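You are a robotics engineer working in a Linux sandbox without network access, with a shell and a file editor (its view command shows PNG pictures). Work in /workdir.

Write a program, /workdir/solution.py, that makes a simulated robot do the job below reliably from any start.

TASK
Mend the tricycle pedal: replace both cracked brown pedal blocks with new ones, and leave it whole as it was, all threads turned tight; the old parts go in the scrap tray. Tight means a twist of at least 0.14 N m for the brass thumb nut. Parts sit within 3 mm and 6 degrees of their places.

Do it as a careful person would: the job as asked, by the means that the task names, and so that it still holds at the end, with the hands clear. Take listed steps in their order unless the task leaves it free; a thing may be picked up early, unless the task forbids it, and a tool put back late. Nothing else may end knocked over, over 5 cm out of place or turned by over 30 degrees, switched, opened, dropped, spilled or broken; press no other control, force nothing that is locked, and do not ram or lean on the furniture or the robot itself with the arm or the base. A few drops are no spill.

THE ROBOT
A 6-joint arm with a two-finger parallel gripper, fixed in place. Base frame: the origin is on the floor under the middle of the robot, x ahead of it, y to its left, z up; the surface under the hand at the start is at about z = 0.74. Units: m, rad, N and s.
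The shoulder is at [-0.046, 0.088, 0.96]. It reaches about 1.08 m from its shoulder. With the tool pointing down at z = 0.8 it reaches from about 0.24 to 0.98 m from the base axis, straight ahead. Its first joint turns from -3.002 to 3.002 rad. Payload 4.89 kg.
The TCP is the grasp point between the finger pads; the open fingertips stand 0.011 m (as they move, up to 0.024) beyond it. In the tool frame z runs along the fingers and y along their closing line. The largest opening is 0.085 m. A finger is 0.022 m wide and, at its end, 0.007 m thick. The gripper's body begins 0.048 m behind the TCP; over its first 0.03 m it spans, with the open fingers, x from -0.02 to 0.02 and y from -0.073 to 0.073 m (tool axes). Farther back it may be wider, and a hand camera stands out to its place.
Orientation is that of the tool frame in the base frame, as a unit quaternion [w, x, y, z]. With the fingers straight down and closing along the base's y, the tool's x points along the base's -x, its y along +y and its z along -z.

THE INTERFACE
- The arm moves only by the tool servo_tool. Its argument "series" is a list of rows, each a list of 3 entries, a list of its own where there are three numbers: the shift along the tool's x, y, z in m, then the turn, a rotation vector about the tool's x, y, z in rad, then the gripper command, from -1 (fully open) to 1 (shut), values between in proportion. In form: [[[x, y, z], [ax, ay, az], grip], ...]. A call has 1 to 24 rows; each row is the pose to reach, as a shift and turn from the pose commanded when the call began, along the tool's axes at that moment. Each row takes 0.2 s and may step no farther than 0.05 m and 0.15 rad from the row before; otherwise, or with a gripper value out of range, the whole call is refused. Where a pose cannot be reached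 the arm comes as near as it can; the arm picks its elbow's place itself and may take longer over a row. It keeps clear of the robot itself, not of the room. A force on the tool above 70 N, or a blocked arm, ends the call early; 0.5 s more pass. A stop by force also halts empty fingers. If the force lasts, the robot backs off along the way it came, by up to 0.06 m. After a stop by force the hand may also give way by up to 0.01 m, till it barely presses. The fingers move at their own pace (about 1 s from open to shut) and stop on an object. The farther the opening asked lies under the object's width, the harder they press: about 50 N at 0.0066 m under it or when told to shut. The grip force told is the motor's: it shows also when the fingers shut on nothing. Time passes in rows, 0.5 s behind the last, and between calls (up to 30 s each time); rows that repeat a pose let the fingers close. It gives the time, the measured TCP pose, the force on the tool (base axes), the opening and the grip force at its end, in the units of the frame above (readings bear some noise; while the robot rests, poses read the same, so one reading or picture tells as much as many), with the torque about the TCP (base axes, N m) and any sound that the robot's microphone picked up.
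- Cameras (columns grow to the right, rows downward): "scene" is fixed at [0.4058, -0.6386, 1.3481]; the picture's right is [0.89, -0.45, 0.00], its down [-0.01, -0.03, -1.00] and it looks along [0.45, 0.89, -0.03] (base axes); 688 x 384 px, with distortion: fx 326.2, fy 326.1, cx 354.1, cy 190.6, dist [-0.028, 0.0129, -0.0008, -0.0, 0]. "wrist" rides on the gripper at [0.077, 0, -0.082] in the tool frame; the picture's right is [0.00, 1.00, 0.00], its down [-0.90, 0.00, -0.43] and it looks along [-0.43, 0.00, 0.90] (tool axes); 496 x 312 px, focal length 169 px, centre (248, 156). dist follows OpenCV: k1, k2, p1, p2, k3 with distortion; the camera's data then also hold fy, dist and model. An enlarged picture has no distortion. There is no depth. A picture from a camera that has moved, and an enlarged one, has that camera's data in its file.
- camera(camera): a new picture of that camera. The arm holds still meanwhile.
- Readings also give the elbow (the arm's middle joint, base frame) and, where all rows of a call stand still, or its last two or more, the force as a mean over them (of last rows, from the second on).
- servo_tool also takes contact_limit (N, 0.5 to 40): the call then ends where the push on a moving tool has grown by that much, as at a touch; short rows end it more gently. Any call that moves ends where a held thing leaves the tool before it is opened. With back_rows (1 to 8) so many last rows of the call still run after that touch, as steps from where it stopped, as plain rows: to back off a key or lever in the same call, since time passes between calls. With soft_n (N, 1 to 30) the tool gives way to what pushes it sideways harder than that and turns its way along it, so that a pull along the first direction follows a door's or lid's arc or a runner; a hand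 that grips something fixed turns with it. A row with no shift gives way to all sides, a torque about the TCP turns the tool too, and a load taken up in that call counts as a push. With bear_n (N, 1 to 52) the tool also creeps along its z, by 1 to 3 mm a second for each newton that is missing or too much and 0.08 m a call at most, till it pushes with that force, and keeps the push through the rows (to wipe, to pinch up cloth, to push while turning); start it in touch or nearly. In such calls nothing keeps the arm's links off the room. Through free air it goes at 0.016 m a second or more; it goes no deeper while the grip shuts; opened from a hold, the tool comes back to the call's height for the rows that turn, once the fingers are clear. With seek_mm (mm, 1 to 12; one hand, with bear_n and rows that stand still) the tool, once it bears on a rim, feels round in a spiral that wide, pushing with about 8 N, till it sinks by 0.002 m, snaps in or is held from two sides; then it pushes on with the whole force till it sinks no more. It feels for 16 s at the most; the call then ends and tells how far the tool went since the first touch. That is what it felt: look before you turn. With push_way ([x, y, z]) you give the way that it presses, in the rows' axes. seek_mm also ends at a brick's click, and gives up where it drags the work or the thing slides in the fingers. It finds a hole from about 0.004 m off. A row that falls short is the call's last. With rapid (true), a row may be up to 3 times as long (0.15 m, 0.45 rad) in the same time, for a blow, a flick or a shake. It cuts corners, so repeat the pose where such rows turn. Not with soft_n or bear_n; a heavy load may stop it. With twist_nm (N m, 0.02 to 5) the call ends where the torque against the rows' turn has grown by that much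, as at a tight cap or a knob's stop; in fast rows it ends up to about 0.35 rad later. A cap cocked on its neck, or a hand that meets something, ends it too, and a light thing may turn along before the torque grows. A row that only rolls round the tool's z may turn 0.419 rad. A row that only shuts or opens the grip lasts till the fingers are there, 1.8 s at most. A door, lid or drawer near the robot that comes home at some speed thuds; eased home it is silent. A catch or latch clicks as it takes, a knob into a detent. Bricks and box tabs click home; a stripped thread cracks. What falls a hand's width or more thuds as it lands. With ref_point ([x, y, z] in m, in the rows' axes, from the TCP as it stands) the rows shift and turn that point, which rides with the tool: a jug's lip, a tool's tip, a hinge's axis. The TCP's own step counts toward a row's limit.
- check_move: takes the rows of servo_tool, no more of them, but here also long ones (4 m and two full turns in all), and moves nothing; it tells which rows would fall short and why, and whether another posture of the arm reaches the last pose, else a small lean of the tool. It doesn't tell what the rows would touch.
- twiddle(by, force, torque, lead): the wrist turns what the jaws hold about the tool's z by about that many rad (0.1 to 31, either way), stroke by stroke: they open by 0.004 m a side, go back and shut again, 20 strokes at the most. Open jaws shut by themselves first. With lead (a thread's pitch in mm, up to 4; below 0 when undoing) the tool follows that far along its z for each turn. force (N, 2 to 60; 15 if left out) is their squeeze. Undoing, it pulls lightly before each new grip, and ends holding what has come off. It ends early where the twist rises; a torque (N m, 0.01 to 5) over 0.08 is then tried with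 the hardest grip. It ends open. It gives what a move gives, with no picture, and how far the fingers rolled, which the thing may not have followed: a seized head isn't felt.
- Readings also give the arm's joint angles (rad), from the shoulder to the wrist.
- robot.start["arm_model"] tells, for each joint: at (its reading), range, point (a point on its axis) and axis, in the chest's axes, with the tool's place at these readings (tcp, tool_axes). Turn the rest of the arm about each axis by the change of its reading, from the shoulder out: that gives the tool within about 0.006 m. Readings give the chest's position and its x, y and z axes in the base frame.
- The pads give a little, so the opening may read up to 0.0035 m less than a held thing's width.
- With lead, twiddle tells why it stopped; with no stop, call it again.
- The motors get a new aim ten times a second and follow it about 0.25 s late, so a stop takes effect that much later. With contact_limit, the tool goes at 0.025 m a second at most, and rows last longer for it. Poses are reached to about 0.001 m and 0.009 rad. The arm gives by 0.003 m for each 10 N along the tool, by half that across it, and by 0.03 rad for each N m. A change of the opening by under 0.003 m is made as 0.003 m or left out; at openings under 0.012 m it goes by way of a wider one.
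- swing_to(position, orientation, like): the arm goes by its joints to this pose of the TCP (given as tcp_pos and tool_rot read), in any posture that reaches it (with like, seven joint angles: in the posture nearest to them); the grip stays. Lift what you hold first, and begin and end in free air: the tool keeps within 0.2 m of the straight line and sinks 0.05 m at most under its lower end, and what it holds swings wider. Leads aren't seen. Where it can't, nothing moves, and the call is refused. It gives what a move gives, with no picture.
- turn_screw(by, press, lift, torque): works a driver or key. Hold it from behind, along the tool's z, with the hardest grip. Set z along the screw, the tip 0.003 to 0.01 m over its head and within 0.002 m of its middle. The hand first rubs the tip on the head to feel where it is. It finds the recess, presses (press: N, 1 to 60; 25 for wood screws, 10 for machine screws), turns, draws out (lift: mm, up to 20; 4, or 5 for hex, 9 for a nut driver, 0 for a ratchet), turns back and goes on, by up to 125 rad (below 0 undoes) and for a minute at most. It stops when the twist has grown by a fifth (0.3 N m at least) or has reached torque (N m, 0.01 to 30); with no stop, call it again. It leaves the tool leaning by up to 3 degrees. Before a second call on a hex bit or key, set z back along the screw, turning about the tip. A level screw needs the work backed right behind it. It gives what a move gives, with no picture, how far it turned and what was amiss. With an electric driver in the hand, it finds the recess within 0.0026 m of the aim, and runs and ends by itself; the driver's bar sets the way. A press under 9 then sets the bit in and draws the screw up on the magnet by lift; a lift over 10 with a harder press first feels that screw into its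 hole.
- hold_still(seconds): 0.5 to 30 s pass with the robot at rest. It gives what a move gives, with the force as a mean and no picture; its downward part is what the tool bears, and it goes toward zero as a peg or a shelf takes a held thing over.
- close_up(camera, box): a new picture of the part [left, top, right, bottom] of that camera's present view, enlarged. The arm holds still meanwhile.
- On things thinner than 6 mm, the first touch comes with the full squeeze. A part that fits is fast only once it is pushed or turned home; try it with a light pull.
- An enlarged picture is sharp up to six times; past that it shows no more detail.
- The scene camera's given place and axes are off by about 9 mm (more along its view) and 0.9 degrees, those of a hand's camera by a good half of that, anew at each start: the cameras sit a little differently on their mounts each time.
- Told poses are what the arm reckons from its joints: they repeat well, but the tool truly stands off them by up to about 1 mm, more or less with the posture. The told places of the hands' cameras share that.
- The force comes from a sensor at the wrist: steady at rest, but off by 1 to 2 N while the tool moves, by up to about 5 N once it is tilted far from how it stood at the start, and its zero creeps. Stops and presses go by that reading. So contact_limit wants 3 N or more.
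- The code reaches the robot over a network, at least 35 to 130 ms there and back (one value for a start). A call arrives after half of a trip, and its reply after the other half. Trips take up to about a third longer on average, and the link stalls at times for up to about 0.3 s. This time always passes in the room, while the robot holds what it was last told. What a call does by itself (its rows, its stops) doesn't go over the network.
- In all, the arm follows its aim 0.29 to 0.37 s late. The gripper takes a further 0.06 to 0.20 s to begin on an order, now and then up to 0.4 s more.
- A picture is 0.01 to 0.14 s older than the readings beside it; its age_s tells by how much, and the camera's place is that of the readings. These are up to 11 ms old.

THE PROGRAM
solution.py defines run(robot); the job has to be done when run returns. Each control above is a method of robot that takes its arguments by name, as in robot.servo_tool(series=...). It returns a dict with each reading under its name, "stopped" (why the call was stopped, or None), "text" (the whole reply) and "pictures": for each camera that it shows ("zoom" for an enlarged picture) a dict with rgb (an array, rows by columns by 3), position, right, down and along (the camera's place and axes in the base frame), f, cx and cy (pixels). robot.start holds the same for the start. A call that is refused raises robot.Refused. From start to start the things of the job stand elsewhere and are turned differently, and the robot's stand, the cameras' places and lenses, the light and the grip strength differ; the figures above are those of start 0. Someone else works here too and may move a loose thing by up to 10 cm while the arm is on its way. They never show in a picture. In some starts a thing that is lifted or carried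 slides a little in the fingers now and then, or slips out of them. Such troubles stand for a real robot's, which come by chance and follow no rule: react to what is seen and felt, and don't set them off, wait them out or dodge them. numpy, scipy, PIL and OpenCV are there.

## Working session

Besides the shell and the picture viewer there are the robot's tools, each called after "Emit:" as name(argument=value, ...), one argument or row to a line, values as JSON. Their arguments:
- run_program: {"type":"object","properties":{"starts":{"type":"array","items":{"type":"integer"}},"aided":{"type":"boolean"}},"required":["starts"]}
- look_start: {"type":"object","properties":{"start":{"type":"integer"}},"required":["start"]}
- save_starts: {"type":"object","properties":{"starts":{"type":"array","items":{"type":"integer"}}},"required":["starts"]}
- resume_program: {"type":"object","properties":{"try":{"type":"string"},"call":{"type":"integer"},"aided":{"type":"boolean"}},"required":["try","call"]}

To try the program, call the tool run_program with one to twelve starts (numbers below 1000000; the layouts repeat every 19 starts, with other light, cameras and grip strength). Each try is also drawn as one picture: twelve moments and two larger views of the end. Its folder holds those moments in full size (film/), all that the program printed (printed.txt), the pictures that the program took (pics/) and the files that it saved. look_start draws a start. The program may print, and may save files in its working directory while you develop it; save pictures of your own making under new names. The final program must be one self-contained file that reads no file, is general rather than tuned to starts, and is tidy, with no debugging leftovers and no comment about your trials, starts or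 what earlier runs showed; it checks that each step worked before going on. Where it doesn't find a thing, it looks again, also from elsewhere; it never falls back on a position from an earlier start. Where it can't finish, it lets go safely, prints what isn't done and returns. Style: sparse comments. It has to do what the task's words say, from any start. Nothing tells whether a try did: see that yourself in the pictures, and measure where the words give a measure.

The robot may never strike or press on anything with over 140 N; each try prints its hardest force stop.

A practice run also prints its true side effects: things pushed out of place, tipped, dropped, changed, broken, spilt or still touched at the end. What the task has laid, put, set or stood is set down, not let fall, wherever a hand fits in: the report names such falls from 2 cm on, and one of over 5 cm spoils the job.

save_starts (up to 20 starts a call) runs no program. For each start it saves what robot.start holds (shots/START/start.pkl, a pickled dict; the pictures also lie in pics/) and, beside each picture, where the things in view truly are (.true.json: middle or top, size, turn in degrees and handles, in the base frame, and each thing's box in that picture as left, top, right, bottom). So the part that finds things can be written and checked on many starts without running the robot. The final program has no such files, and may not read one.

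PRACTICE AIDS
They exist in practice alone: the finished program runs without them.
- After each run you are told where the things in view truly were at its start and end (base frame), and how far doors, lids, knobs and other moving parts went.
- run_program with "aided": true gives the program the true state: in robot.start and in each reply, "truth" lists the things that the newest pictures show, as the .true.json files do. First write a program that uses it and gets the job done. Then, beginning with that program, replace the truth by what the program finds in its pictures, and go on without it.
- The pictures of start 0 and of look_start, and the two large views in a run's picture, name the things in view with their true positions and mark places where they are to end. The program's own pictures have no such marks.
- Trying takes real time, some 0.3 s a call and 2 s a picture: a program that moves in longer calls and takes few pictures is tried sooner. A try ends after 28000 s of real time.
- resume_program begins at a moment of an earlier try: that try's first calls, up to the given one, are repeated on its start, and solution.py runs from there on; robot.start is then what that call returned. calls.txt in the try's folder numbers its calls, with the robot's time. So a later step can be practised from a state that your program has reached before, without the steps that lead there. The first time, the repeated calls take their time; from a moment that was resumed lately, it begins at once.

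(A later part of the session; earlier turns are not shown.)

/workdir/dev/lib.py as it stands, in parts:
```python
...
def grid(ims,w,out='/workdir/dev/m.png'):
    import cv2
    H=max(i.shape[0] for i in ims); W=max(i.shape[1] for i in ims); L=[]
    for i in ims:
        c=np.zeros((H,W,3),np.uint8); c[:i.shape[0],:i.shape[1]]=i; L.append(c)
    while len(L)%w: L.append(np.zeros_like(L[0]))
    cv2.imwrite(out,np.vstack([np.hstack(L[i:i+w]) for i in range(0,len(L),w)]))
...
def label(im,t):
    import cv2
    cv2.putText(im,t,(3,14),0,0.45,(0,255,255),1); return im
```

Emit:
run_program(
  starts=[114,115,116,117,118,119,120,121,122,123],
)

```text
start 114: the program ran to its end; ended at 1295 s after 788 calls; force stops 0; side effects: none; picture: runs/036_start114/film.png
truly, at the start (base frame, m): new white pedal block middle [0.181, 0.806, 0.781], turned -137.0 degrees; new white pedal block middle [0.076, 0.912, 0.781], turned 166.0 degrees; red end plate middle [0.258, 0.682, 0.858], turned -45.0 degrees; nylon spindle bush middle [0.258, 0.682, 0.863], turned -45.0 degrees; brass thumb nut middle [0.235, 0.705, 0.865], turned -45.0 degrees; brass thumb nut middle [0.281, 0.66, 0.865], turned -45.0 degrees; black dust cap middle [0.258, 0.682, 0.88], turned -45.0 degrees; cracked brown pedal block middle [0.235, 0.705, 0.82], turned -45.0 degrees; cracked brown pedal block middle [0.281, 0.66, 0.82], turned -45.0 degrees; scrap tray top [0.456, 0.59, 0.753], turned -45.0 degrees; pedal stand middle [0.258, 0.682, 0.815], turned -45.0 degrees; pedal board middle [0.304, 0.728, 0.749], turned -45.0 degrees; scrap tray middle [0.456, 0.59, 0.763], turned -45.0 degrees
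truly, at the end (base frame, m): new white pedal block middle [0.281, 0.659, 0.82], turned -46.0 degrees; new white pedal block middle [0.235, 0.705, 0.82], turned -45.0 degrees; red end plate middle [0.258, 0.681, 0.858], turned -46.0 degrees; nylon spindle bush middle [0.258, 0.682, 0.863], turned 137.0 degrees; brass thumb nut middle [0.281, 0.659, 0.865], turned 43.0 degrees; brass thumb nut middle [0.236, 0.704, 0.865], turned -143.0 degrees; black dust cap middle [0.258, 0.682, 0.88], turned -28.0 degrees; cracked brown pedal block middle [0.477, 0.568, 0.785], turned -45.0 degrees; cracked brown pedal block middle [0.435, 0.612, 0.785], turned -45.0 degrees; scrap tray top [0.456, 0.59, 0.753], turned -45.0 degrees; scrap tray middle [0.456, 0.59, 0.763], turned -45.0 degrees; pedal stand middle [0.258, 0.682, 0.815], turned -45.0 degrees; pedal board middle [0.304, 0.728, 0.749], turned -45.0 degrees; pedal leaflet middle [0.488, 0.912, 0.873], turned -45.0 degrees; yellow duster middle [0.702, 0.314, 0.76], its own corners [[0.72, 0.377, 0.741], [0.802, 0.35, 0.741], [0.686, 0.335, 0.787], [0.608, 0.325, 0.741]], 21% lying open
The pedal is mended.

start 115: the program ran to its end; ended at 1299 s after 862 calls; force stops 0; side effects: none; picture: runs/036_start115/film.png
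truly, at the start (base frame, m): new white pedal block middle [0.578, -0.638, 0.781], turned -136.0 degrees; new white pedal block middle [0.625, -0.531, 0.781], turned -97.0 degrees; red end plate middle [0.45, -0.615, 0.858], turned -180.0 degrees; brass thumb nut middle [0.482, -0.615, 0.865], turned -180.0 degrees; brass thumb nut middle [0.418, -0.615, 0.865], turned -180.0 degrees; black dust cap middle [0.45, -0.615, 0.88], turned 180.0 degrees; cracked brown pedal block middle [0.482, -0.615, 0.82], turned 180.0 degrees; cracked brown pedal block middle [0.418, -0.615, 0.82], turned 180.0 degrees; scrap tray top [0.245, -0.69, 0.753], turned 180.0 degrees
truly, at the end (base frame, m): new white pedal block middle [0.419, -0.615, 0.82], turned -90.0 degrees; new white pedal block middle [0.483, -0.615, 0.82], turned -90.0 degrees; red end plate middle [0.451, -0.615, 0.858], turned 180.0 degrees; nylon spindle bush middle [0.451, -0.615, 0.863], turned -62.0 degrees; brass thumb nut middle [0.483, -0.615, 0.865], turned 24.0 degrees; brass thumb nut middle [0.419, -0.615, 0.865], turned 142.0 degrees; black dust cap middle [0.451, -0.615, 0.88], turned -176.0 degrees; cracked brown pedal block middle [0.276, -0.689, 0.785], turned -180.0 degrees; cracked brown pedal block middle [0.215, -0.69, 0.785], turned 180.0 degrees; scrap tray top [0.245, -0.69, 0.753], turned 180.0 degrees; scrap tray middle [0.245, -0.69, 0.763], turned 180.0 degrees; pedal stand middle [0.451, -0.615, 0.815], turned -180.0 degrees; pedal board middle [0.45, -0.68, 0.749], turned 180.0 degrees; pedal leaflet middle [0.45, -0.94, 0.873], turned 180.0 degrees; yellow duster middle [-0.124, -0.668, 0.76], its own corners [[-0.093, -0.725, 0.741], [-0.17, -0.764, 0.741], [-0.098, -0.672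, 0.787], [-0.05, -0.61, 0.741]], 21% lying open
Trying again: nothing between the fingers
Trying again: nothing between the fingers
The pedal is mended.

start 116: the program ran to its end; ended at 2222 s after 1509 calls; force stops 0; side effects: none; picture: runs/036_start116/film.png
truly, at the start (base frame, m): new white pedal block middle [0.016, 0.924, 0.781], turned -43.0 degrees; new white pedal block middle [0.022, 0.828, 0.781], turned -53.0 degrees; red end plate middle [0.152, 0.718, 0.858], turned -45.0 degrees; nylon spindle bush middle [0.152, 0.718, 0.863], turned -45.0 degrees; brass thumb nut middle [0.129, 0.74, 0.865], turned -45.0 degrees; brass thumb nut middle [0.175, 0.695, 0.865], turned -45.0 degrees; black dust cap middle [0.152, 0.718, 0.88], turned -45.0 degrees; cracked brown pedal block middle [0.129, 0.74, 0.82], turned -45.0 degrees; cracked brown pedal block middle [0.175, 0.695, 0.82], turned -45.0 degrees; scrap tray top [0.35, 0.626, 0.753], turned -45.0 degrees; pedal stand middle [0.152, 0.718, 0.815], turned -45.0 degrees
truly, at the end (base frame, m): new white pedal block middle [0.126, 0.743, 0.82], turned -45.0 degrees; new white pedal block middle [0.171, 0.698, 0.82], turned -46.0 degrees; red end plate middle [0.15, 0.721, 0.858], turned -46.0 degrees; nylon spindle bush middle [0.149, 0.721, 0.863], turned 65.0 degrees; brass thumb nut middle [0.127, 0.743, 0.865], turned 163.0 degrees; brass thumb nut middle [0.171, 0.697, 0.865], turned -135.0 degrees; black dust cap middle [0.149, 0.72, 0.88], turned -29.0 degrees; cracked brown pedal block middle [0.371, 0.606, 0.785], turned -46.0 degrees; cracked brown pedal block middle [0.329, 0.649, 0.785], turned -46.0 degrees; scrap tray top [0.35, 0.628, 0.753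], turned -46.0 degrees; scrap tray middle [0.35, 0.628, 0.763], turned -46.0 degrees; pedal stand middle [0.149, 0.72, 0.815], turned -46.0 degrees; pedal board middle [0.197, 0.765, 0.749], turned -45.0 degrees; pedal leaflet middle [0.382, 0.947, 0.873], turned -45.0 degrees; yellow duster middle [0.595, 0.349, 0.76], its own corners [[0.614, 0.412, 0.741], [0.696, 0.385, 0.741], [0.58, 0.37, 0.787], [0.502, 0.361, 0.741]], 21% lying open
Trying again: the new block won't go on
Trying again: nothing between the fingers
Trying again: nothing between the fingers
Trying again: the fingers sit badly on the part
Trying again: nothing between the fingers
The pedal is mended.

start 117: the program ran to its end; ended at 1258 s after 804 calls; force stops 0; side effects: none; picture: runs/036_start117/film.png
truly, at the start (base frame, m): new white pedal block middle [0.149, 0.753, 0.781], turned 18.0 degrees; new white pedal block middle [0.124, 0.962, 0.751], turned -44.0 degrees; red end plate middle [0.329, 0.682, 0.858], turned -45.0 degrees; nylon spindle bush middle [0.329, 0.682, 0.863], turned -45.0 degrees; brass thumb nut middle [0.306, 0.705, 0.865], turned -45.0 degrees; brass thumb nut middle [0.351, 0.66, 0.865], turned -45.0 degrees; black dust cap middle [0.329, 0.682, 0.88], turned -45.0 degrees; cracked brown pedal block middle [0.306, 0.705, 0.82], turned -45.0 degrees; cracked brown pedal block middle [0.351, 0.66, 0.82], turned -45.0 degrees; scrap tray top [0.527, 0.59, 0.753], turned -45.0 degrees; pedal stand middle [0.329, 0.682, 0.815], turned -45.0 degrees
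truly, at the end (base frame, m): new white pedal block middle [0.351, 0.66, 0.82], turned 45.0 degrees; new white pedal block middle [0.306, 0.705, 0.82], turned 45.0 degrees; red end plate middle [0.33, 0.682, 0.858], turned 135.0 degrees; brass thumb nut middle [0.352, 0.66, 0.865], turned -113.0 degrees; cracked brown pedal block middle [0.548, 0.569, 0.785], turned -45.0 degrees; cracked brown pedal block middle [0.506, 0.611, 0.785], turned -45.0 degrees; scrap tray top [0.527, 0.59, 0.753], turned -45.0 degrees; scrap tray middle [0.527, 0.59, 0.763], turned -45.0 degrees; pedal stand middle [0.329, 0.682, 0.815], turned -45.0 degrees; pedal board middle [0.375, 0.728, 0.749], turned -45.0 degrees; pedal leaflet middle [0.558, 0.912, 0.873], turned -45.0 degrees; yellow duster middle [0.772, 0.314, 0.76], its own corners [[0.791, 0.377, 0.741], [0.873, 0.35, 0.741], [0.757, 0.335, 0.787], [0.679, 0.325, 0.741]], 21% lying open
Trying again: nothing between the fingers
The pedal is mended.

start 118: the program ran to its end; ended at 1258 s after 822 calls; force stops 0; side effects: none; picture: runs/036_start118/film.png
truly, at the start (base frame, m): new white pedal block middle [0.69, 0.582, 0.781], turned 125.0 degrees; new white pedal block middle [0.639, 0.477, 0.781], turned -11.0 degrees; red end plate middle [0.615, 0.35, 0.858], turned -90.0 degrees; nylon spindle bush middle [0.615, 0.35, 0.863], turned -90.0 degrees; brass thumb nut middle [0.615, 0.382, 0.865], turned -90.0 degrees; brass thumb nut middle [0.615, 0.318, 0.865], turned -90.0 degrees; black dust cap middle [0.615, 0.35, 0.88], turned -90.0 degrees; cracked brown pedal block middle [0.615, 0.382, 0.82], turned -90.0 degrees; cracked brown pedal block middle [0.615, 0.318,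 0.82], turned -90.0 degrees; scrap tray top [0.69, 0.145, 0.753], turned -90.0 degrees; yellow duster middle [0.668, -0.224, 0.76], its own corners [[0.726, -0.192, 0.741], [0.764, -0.27, 0.741], [0.672, -0.198, 0.787], [0.61, -0.15, 0.741]], 21% lying open
truly, at the end (base frame, m): new white pedal block middle [0.615, 0.382, 0.82], turned -180.0 degrees; new white pedal block middle [0.615, 0.318, 0.82], turned -1.0 degrees; red end plate middle [0.615, 0.35, 0.858], turned -90.0 degrees; nylon spindle bush middle [0.615, 0.35, 0.863], turned 29.0 degrees; brass thumb nut middle [0.615, 0.382, 0.865], turned -148.0 degrees; brass thumb nut middle [0.615, 0.318, 0.865], turned -37.0 degrees; black dust cap middle [0.615, 0.35, 0.88], turned -72.0 degrees; cracked brown pedal block middle [0.69, 0.115, 0.785], turned -90.0 degrees; cracked brown pedal block middle [0.69, 0.175, 0.785], turned -90.0 degrees; scrap tray top [0.69, 0.145, 0.753], turned -90.0 degrees; scrap tray middle [0.69, 0.145, 0.763], turned -90.0 degrees; pedal stand middle [0.615, 0.35, 0.815], turned -90.0 degrees; pedal board middle [0.68, 0.35, 0.749], turned -90.0 degrees; yellow duster middle [0.668, -0.224, 0.76], its own corners [[0.726, -0.192, 0.741], [0.764, -0.27, 0.741], [0.672, -0.198, 0.787], [0.61, -0.15, 0.741]], 21% lying open; pedal leaflet middle [0.948, 0.423, 0.873], turned -89.0 degrees
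Trying again: nothing between the fingers
Trying again: nothing between the fingers
The pedal is mended.

start 119: the program ran to its end; ended at 1319 s after 832 calls; force stops 0; side effects: none; picture: runs/036_start119/film.png
truly, at the start (base frame, m): new white pedal block middle [-0.025, 0.95, 0.781], turned 11.0 degrees; new white pedal block middle [-0.025, 0.795, 0.781], turned 68.0 degrees; red end plate middle [0.152, 0.718, 0.858], turned -45.0 degrees; brass thumb nut middle [0.129, 0.74, 0.865], turned -45.0 degrees; brass thumb nut middle [0.175, 0.695, 0.865], turned -45.0 degrees; black dust cap middle [0.152, 0.718, 0.88], turned -45.0 degrees; cracked brown pedal block middle [0.129, 0.74, 0.82], turned -45.0 degrees; cracked brown pedal block middle [0.175, 0.695, 0.82], turned -45.0 degrees; scrap tray top [0.35, 0.626, 0.753], turned -45.0 degrees; pedal stand middle [0.152, 0.718, 0.815], turned -45.0 degrees; pedal board middle [0.198, 0.764, 0.749], turned -45.0 degrees
truly, at the end (base frame, m): new white pedal block middle [0.129, 0.741, 0.82], turned 45.0 degrees; new white pedal block middle [0.174, 0.695, 0.82], turned 134.0 degrees; red end plate middle [0.152, 0.719, 0.858], turned -45.0 degrees; nylon spindle bush middle [0.152, 0.718, 0.863], turned 68.0 degrees; brass thumb nut middle [0.129, 0.741, 0.865], turned 170.0 degrees; brass thumb nut middle [0.174, 0.695, 0.865], turned -91.0 degrees; black dust cap middle [0.152, 0.718, 0.88], turned -54.0 degrees; cracked brown pedal block middle [0.37, 0.604, 0.785], turned -45.0 degrees; cracked brown pedal block middle [0.329, 0.647, 0.785], turned -46.0 degrees; scrap tray top [0.35, 0.626, 0.753], turned -45.0 degrees; scrap tray middle [0.35, 0.626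, 0.763], turned -45.0 degrees; pedal stand middle [0.152, 0.718, 0.815], turned -45.0 degrees; pedal board middle [0.198, 0.764, 0.749], turned -45.0 degrees; pedal leaflet middle [0.386, 0.95, 0.873], turned -46.0 degrees; yellow duster middle [0.595, 0.349, 0.76], its own corners [[0.614, 0.412, 0.741], [0.696, 0.385, 0.741], [0.58, 0.37, 0.787], [0.502, 0.361, 0.741]], 21% lying open
Trying again: nothing between the fingers
Trying again: nothing between the fingers
The pedal is mended.

start 120: the program ran to its end; ended at 1167 s after 750 calls; force stops 0; side effects: none; picture: runs/036_start120/film.png
truly, at the start (base frame, m): new white pedal block middle [0.634, 0.525, 0.781], turned 22.0 degrees; new white pedal block middle [0.646, 0.419, 0.781], turned -43.0 degrees; red end plate middle [0.615, 0.25, 0.858], turned -90.0 degrees; nylon spindle bush middle [0.615, 0.25, 0.863], turned -90.0 degrees; brass thumb nut middle [0.615, 0.282, 0.865], turned -90.0 degrees; brass thumb nut middle [0.615, 0.218, 0.865], turned -90.0 degrees; black dust cap middle [0.615, 0.25, 0.88], turned -90.0 degrees; cracked brown pedal block middle [0.615, 0.282, 0.82], turned -90.0 degrees; cracked brown pedal block middle [0.615, 0.218, 0.82], turned -90.0 degrees; scrap tray top [0.69, 0.045, 0.753], turned -90.0 degrees; scrap tray middle [0.69, 0.045, 0.763], turned -90.0 degrees; yellow duster middle [0.668, -0.324, 0.76], its own corners [[0.726, -0.292, 0.741], [0.765, -0.37, 0.741], [0.672, -0.298, 0.787], [0.61, -0.25, 0.741]], 21% lying open
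truly, at the end (base frame, m): new white pedal block middle [0.615, 0.284, 0.82], turned 90.0 degrees; new white pedal block middle [0.615, 0.219, 0.82], turned 0.0 degrees; red end plate middle [0.615, 0.251, 0.858], turned -89.0 degrees; nylon spindle bush middle [0.615, 0.251, 0.863], turned 90.0 degrees; brass thumb nut middle [0.615, 0.219, 0.865], turned 88.0 degrees; brass thumb nut middle [0.615, 0.283, 0.865], turned -93.0 degrees; black dust cap middle [0.615, 0.251, 0.88], turned -91.0 degrees; cracked brown pedal block middle [0.69, 0.015, 0.785], turned -90.0 degrees; cracked brown pedal block middle [0.69, 0.076, 0.785], turned -90.0 degrees; scrap tray top [0.69, 0.046, 0.753], turned -90.0 degrees; scrap tray middle [0.69, 0.046, 0.763], turned -90.0 degrees; pedal stand middle [0.615, 0.251, 0.815], turned -90.0 degrees; pedal board middle [0.68, 0.251, 0.749], turned -90.0 degrees; pedal leaflet middle [0.94, 0.25, 0.873], turned -90.0 degrees; yellow duster middle [0.668, -0.324, 0.76], its own corners [[0.726, -0.292, 0.741], [0.765, -0.37, 0.741], [0.672, -0.298, 0.787], [0.61, -0.25, 0.741]], 21% lying open
The pedal is mended.

start 121: the program ran to its end; ended at 1206 s after 752 calls; force stops 0; side effects: none; picture: runs/036_start121/film.png
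truly, at the start (base frame, m): new white pedal block middle [0.175, 0.868, 0.781], turned -179.0 degrees; new white pedal block middle [0.123, 0.727, 0.781], turned 173.0 degrees; red end plate middle [0.293, 0.647, 0.858], turned -45.0 degrees; nylon spindle bush middle [0.293, 0.647, 0.863], turned -45.0 degrees; brass thumb nut middle [0.271, 0.67, 0.865], turned -45.0 degrees; brass thumb nut middle [0.316, 0.624, 0.865], turned -45.0 degrees; black dust cap middle [0.293, 0.647, 0.88], turned -45.0 degrees; cracked brown pedal block middle [0.271, 0.67, 0.82], turned -45.0 degrees; cracked brown pedal block middle [0.316, 0.624, 0.82], turned -45.0 degrees; scrap tray top [0.491, 0.555, 0.753], turned -45.0 degrees; pedal stand middle [0.293, 0.647, 0.815], turned -45.0 degrees
truly, at the end (base frame, m): new white pedal block middle [0.316, 0.625, 0.82], turned -135.0 degrees; new white pedal block middle [0.27, 0.67, 0.82], turned -135.0 degrees; red end plate middle [0.293, 0.647, 0.858], turned -45.0 degrees; brass thumb nut middle [0.27, 0.67, 0.865], turned -58.0 degrees; brass thumb nut middle [0.316, 0.625, 0.865], turned -110.0 degrees; black dust cap middle [0.293, 0.648, 0.88], turned -22.0 degrees; cracked brown pedal block middle [0.47, 0.577, 0.785], turned -45.0 degrees; cracked brown pedal block middle [0.512, 0.534, 0.785], turned -45.0 degrees; scrap tray top [0.491, 0.555, 0.753], turned -45.0 degrees; scrap tray middle [0.491, 0.555, 0.763], turned -45.0 degrees; pedal stand middle [0.293, 0.648, 0.815], turned -45.0 degrees; pedal board middle [0.339, 0.693, 0.749], turned -45.0 degrees; pedal leaflet middle [0.523, 0.877, 0.873], turned -45.0 degrees; yellow duster middle [0.737, 0.279, 0.76], its own corners [[0.755, 0.341, 0.741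], [0.837, 0.314, 0.741], [0.721, 0.299, 0.787], [0.644, 0.29, 0.741]], 21% lying open
The pedal is mended.

start 122: the program ran to its end; ended at 1246 s after 784 calls; force stops 0; side effects: none; picture: runs/036_start122/film.png
truly, at the start (base frame, m): new white pedal block middle [0.156, 0.743, 0.781], turned 63.0 degrees; new white pedal block middle [0.15, 0.907, 0.781], turned 135.0 degrees; red end plate middle [0.293, 0.647, 0.858], turned -45.0 degrees; brass thumb nut middle [0.271, 0.67, 0.865], turned -45.0 degrees; brass thumb nut middle [0.316, 0.624, 0.865], turned -45.0 degrees; black dust cap middle [0.293, 0.647, 0.88], turned -45.0 degrees; cracked brown pedal block middle [0.271, 0.67, 0.82], turned -45.0 degrees; cracked brown pedal block middle [0.316, 0.624, 0.82], turned -45.0 degrees; scrap tray top [0.491, 0.555, 0.753], turned -45.0 degrees; pedal stand middle [0.293, 0.647, 0.815], turned -45.0 degrees; pedal board middle [0.339, 0.693, 0.749], turned -45.0 degrees
truly, at the end (base frame, m): new white pedal block middle [0.317, 0.624, 0.82], turned 135.0 degrees; new white pedal block middle [0.271, 0.67, 0.82], turned 135.0 degrees; red end plate middle [0.294, 0.647, 0.858], turned -45.0 degrees; brass thumb nut middle [0.271, 0.67, 0.865], turned -134.0 degrees; brass thumb nut middle [0.316, 0.624, 0.865], turned -33.0 degrees; black dust cap middle [0.294, 0.647, 0.88], turned -37.0 degrees; cracked brown pedal block middle [0.514, 0.534, 0.785], turned -45.0 degrees; cracked brown pedal block middle [0.47, 0.576, 0.785], turned -45.0 degrees; scrap tray top [0.492, 0.555, 0.753], turned -45.0 degrees; scrap tray middle [0.492, 0.555, 0.763], turned -45.0 degrees; pedal stand middle [0.294, 0.647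, 0.815], turned -45.0 degrees; pedal board middle [0.34, 0.693, 0.749], turned -45.0 degrees; pedal leaflet middle [0.523, 0.877, 0.873], turned -45.0 degrees; yellow duster middle [0.737, 0.279, 0.76], its own corners [[0.755, 0.341, 0.741], [0.837, 0.314, 0.741], [0.721, 0.299, 0.787], [0.644, 0.29, 0.741]], 21% lying open
Trying again: nothing between the fingers
The pedal is mended.

start 123: the program ran to its end; ended at 1136 s after 700 calls; force stops 0; side effects: none; picture: runs/036_start123/film.png
truly, at the start (base frame, m): new white pedal block middle [0.173, 0.843, 0.781], turned -32.0 degrees; new white pedal block middle [0.107, 0.822, 0.781], turned 61.0 degrees; red end plate middle [0.258, 0.612, 0.858], turned -45.0 degrees; brass thumb nut middle [0.235, 0.634, 0.865], turned -45.0 degrees; brass thumb nut middle [0.281, 0.589, 0.865], turned -45.0 degrees; black dust cap middle [0.258, 0.612, 0.88], turned -45.0 degrees; cracked brown pedal block middle [0.235, 0.634, 0.82], turned -45.0 degrees; cracked brown pedal block middle [0.281, 0.589, 0.82], turned -45.0 degrees; scrap tray top [0.456, 0.52, 0.753], turned -45.0 degrees
truly, at the end (base frame, m): new white pedal block middle [0.236, 0.635, 0.82], turned 45.0 degrees; new white pedal block middle [0.281, 0.589, 0.82], turned 135.0 degrees; red end plate middle [0.258, 0.612, 0.858], turned -46.0 degrees; brass thumb nut middle [0.281, 0.589, 0.865], turned -135.0 degrees; black dust cap middle [0.258, 0.612, 0.88], turned -27.0 degrees; cracked brown pedal block middle [0.477, 0.498, 0.785], turned -45.0 degrees; cracked brown pedal block middle [0.435, 0.541, 0.785], turned -45.0 degrees; scrap tray top [0.456, 0.52, 0.753], turned -45.0 degrees; scrap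 tray middle [0.456, 0.52, 0.763], turned -45.0 degrees; pedal stand middle [0.258, 0.612, 0.815], turned -45.0 degrees; pedal board middle [0.304, 0.658, 0.749], turned -45.0 degrees; yellow duster middle [0.702, 0.243, 0.76], its own corners [[0.72, 0.306, 0.741], [0.802, 0.279, 0.741], [0.686, 0.264, 0.787], [0.608, 0.255, 0.741]], 21% lying open; pedal leaflet middle [0.453, 0.881, 0.873], turned -45.0 degrees
The pedal is mended.
```

```bash
cd /workdir && ls runs/036_start117 runs/036_start117/film && ls runs/036_start117/pics | tail -12 && tail -12 runs/036_start117/calls.txt | cut -c1-200 && cat runs/036_start116/printed.txt && cmp solution.py runs/036_start117/solution.py && echo same
```

```text
runs/036_start117:
calls.txt
film
film.png
pics
printed.txt
solution.py

runs/036_start117/film:
00_0s.png
01_42s.png
02_101s.png
03_147s.png
04_209s.png
05_293s.png
06_452s.png
07_618s.png
08_762s.png
09_897s.png
10_1106s.png
11_1258s.png
831_zoom.json
831_zoom.png
844_zoom.json
844_zoom.png
856_zoom.json
856_zoom.png
858_zoom.json
858_zoom.png
860_zoom.json
860_zoom.png
862_zoom.json
862_zoom.png
793 1244.1 s servo_tool
794 1245.1 s hold_still
795 1246.0 s servo_tool
796 1249.7 s servo_tool
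797 1249.7 s close_up
798 1252.5 s servo_tool
799 1252.5 s close_up
800 1255.4 s servo_tool
801 1255.4 s close_up
802 1256.7 s servo_tool
803 1256.7 s close_up
804 1257.9 s servo_tool
Trying again: the new block won't go on
Trying again: nothing between the fingers
Trying again: nothing between the fingers
Trying again: the fingers sit badly on the part
Trying again: nothing between the fingers
The pedal is mended.
same
```

```bash
cd /workdir && cat > dev/ends.py <<'E'
import sys,glob,cv2,numpy as np
from lib import grid,label
ims=[]
for d in sorted(glob.glob(f'/workdir/runs/{sys.argv[1]}_start*')):
    p=sorted(glob.glob(d+'/pics/*_zoom.png'),key=lambda f:int(f.split('/')[-1].split('_')[0]))
    for f in (p[-4],p[-3]):
        ims.append(label(cv2.resize(cv2.imread(f),(372,234),interpolation=cv2.INTER_AREA),d.split('start')[1]))
grid(ims,4)
E
cd dev && python ends.py 036
```

```text
(no output)
```

View /workdir/dev/m.png

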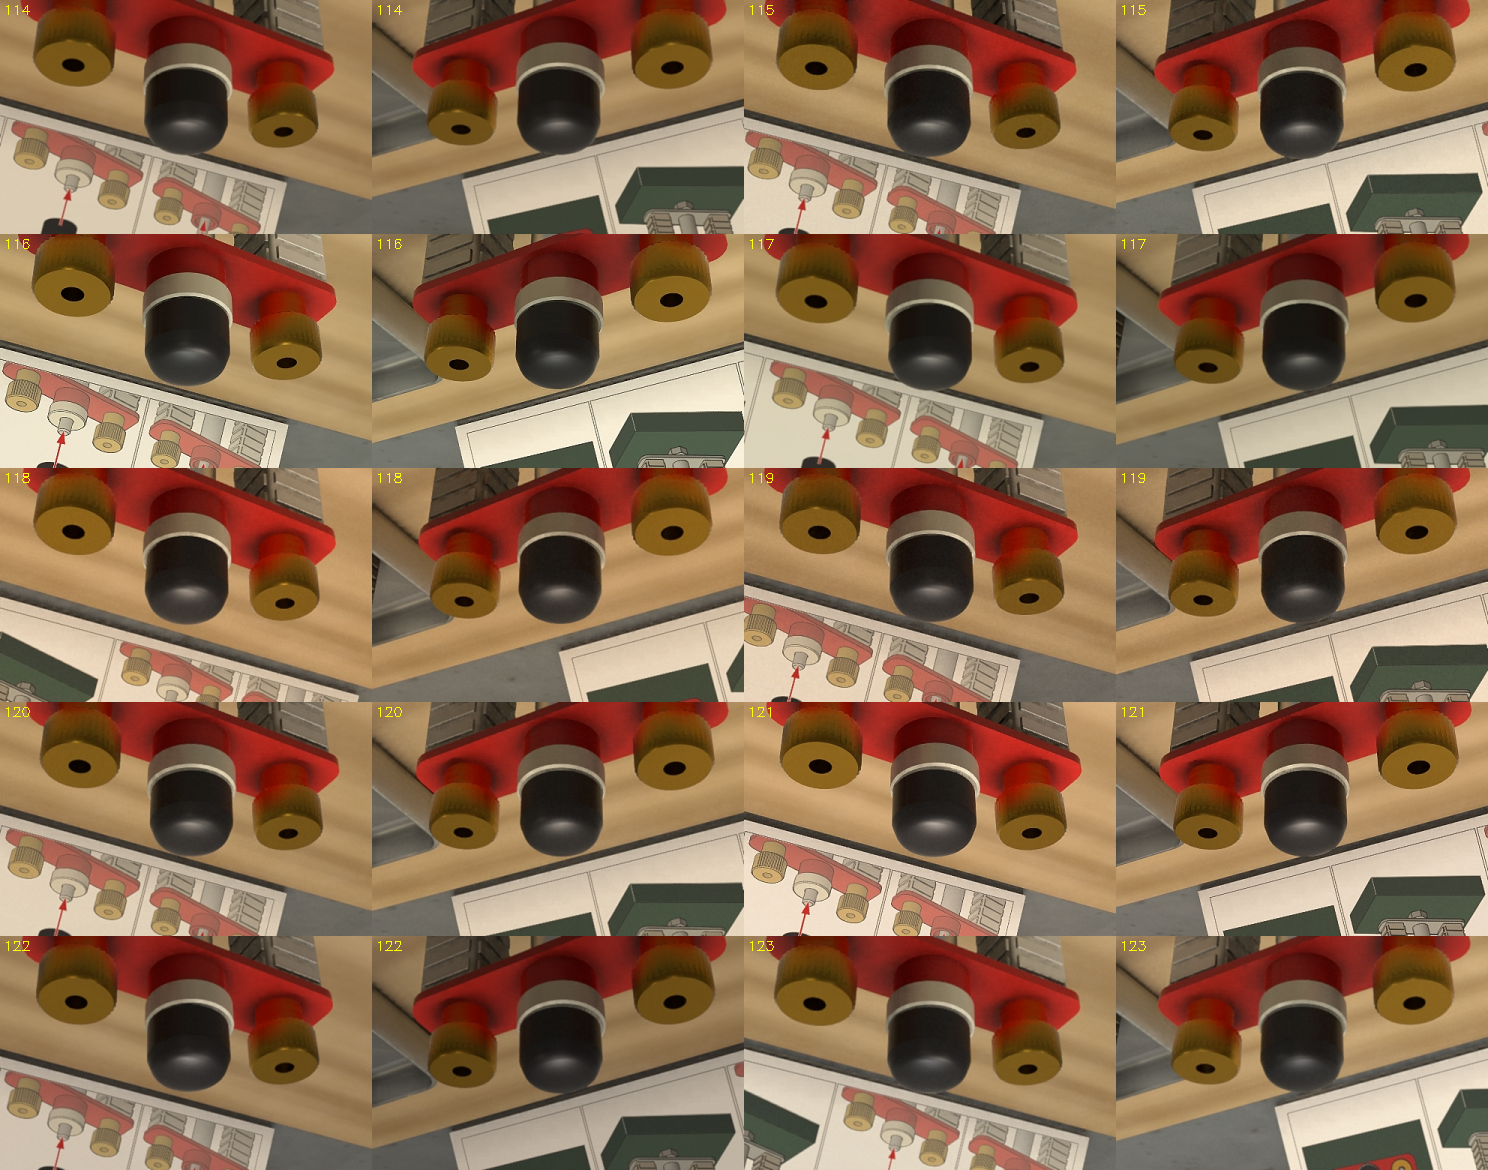

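```bash
cd /workdir && python - <<'E'
import glob,cv2,sys
sys.path.insert(0,'dev')
from lib import grid,label
p=sorted(glob.glob('runs/036_start116/pics/*.png'),key=lambda f:int(f.split('/')[-1].split('_')[0]))
print(len(p),[f.split('/')[-1].split('_')[0] for f in p])
sel=p[50:122]
grid([label(cv2.resize(cv2.imread(f),(200,126),interpolation=cv2.INTER_AREA),f.split('/')[-1].split('_')[0]) for f in sel],8)
E
```

```text
181 ['000', '000', '005', '009', '011', '014', '016', '019', '021', '024', '032', '034', '037', '041', '043', '046', '048', '051', '055', '058', '060', '064', '067', '069', '071', '074', '076', '080', '092', '101', '105', '116', '124', '128', '214', '223', '226', '317', '325', '333', '335', '339', '342', '357', '365', '368', '381', '389', '393', '405', '414', '417', '428', '467', '469', '474', '485', '494', '497', '499', '501', '504', '507', '519', '681', '689', '692', '695', '698', '702', '704', '706', '709', '712', '724', '736', '738', '741', '754', '755', '765', '767', '770', '784', '786', '789', '795', '799', '811', '819', '821', '823', '826', '831', '837', '849', '857', '861', '863', '866', '870', '875', '889', '897', '901', '903', '906', '910', '916', '930', '938', '942', '944', '947', '951', '955', '970', '973', '976', '979', '981', '983', '986', '988', '991', '997', '1003', '1019', '1021', '1024', '1029', '1035', '1047', '1055', '1059', '1061', '1064', '1069', '1073', '1087', '1089', '1092', '1097', '1101', '1115', '1123', '1127', '1129', '1132', '1136', '1141', '1154', '1162', '1166', '1168', '1171', '1175', '1179', '1190', '1192', '1195', '1198', '1302', '1304', '1308', '1319', '1406', '1408', '1411', '1422', '1424', '1427', '1430', '1471', '1473', '1478', '1490', '1573', '1575', '1577', '1579']
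```

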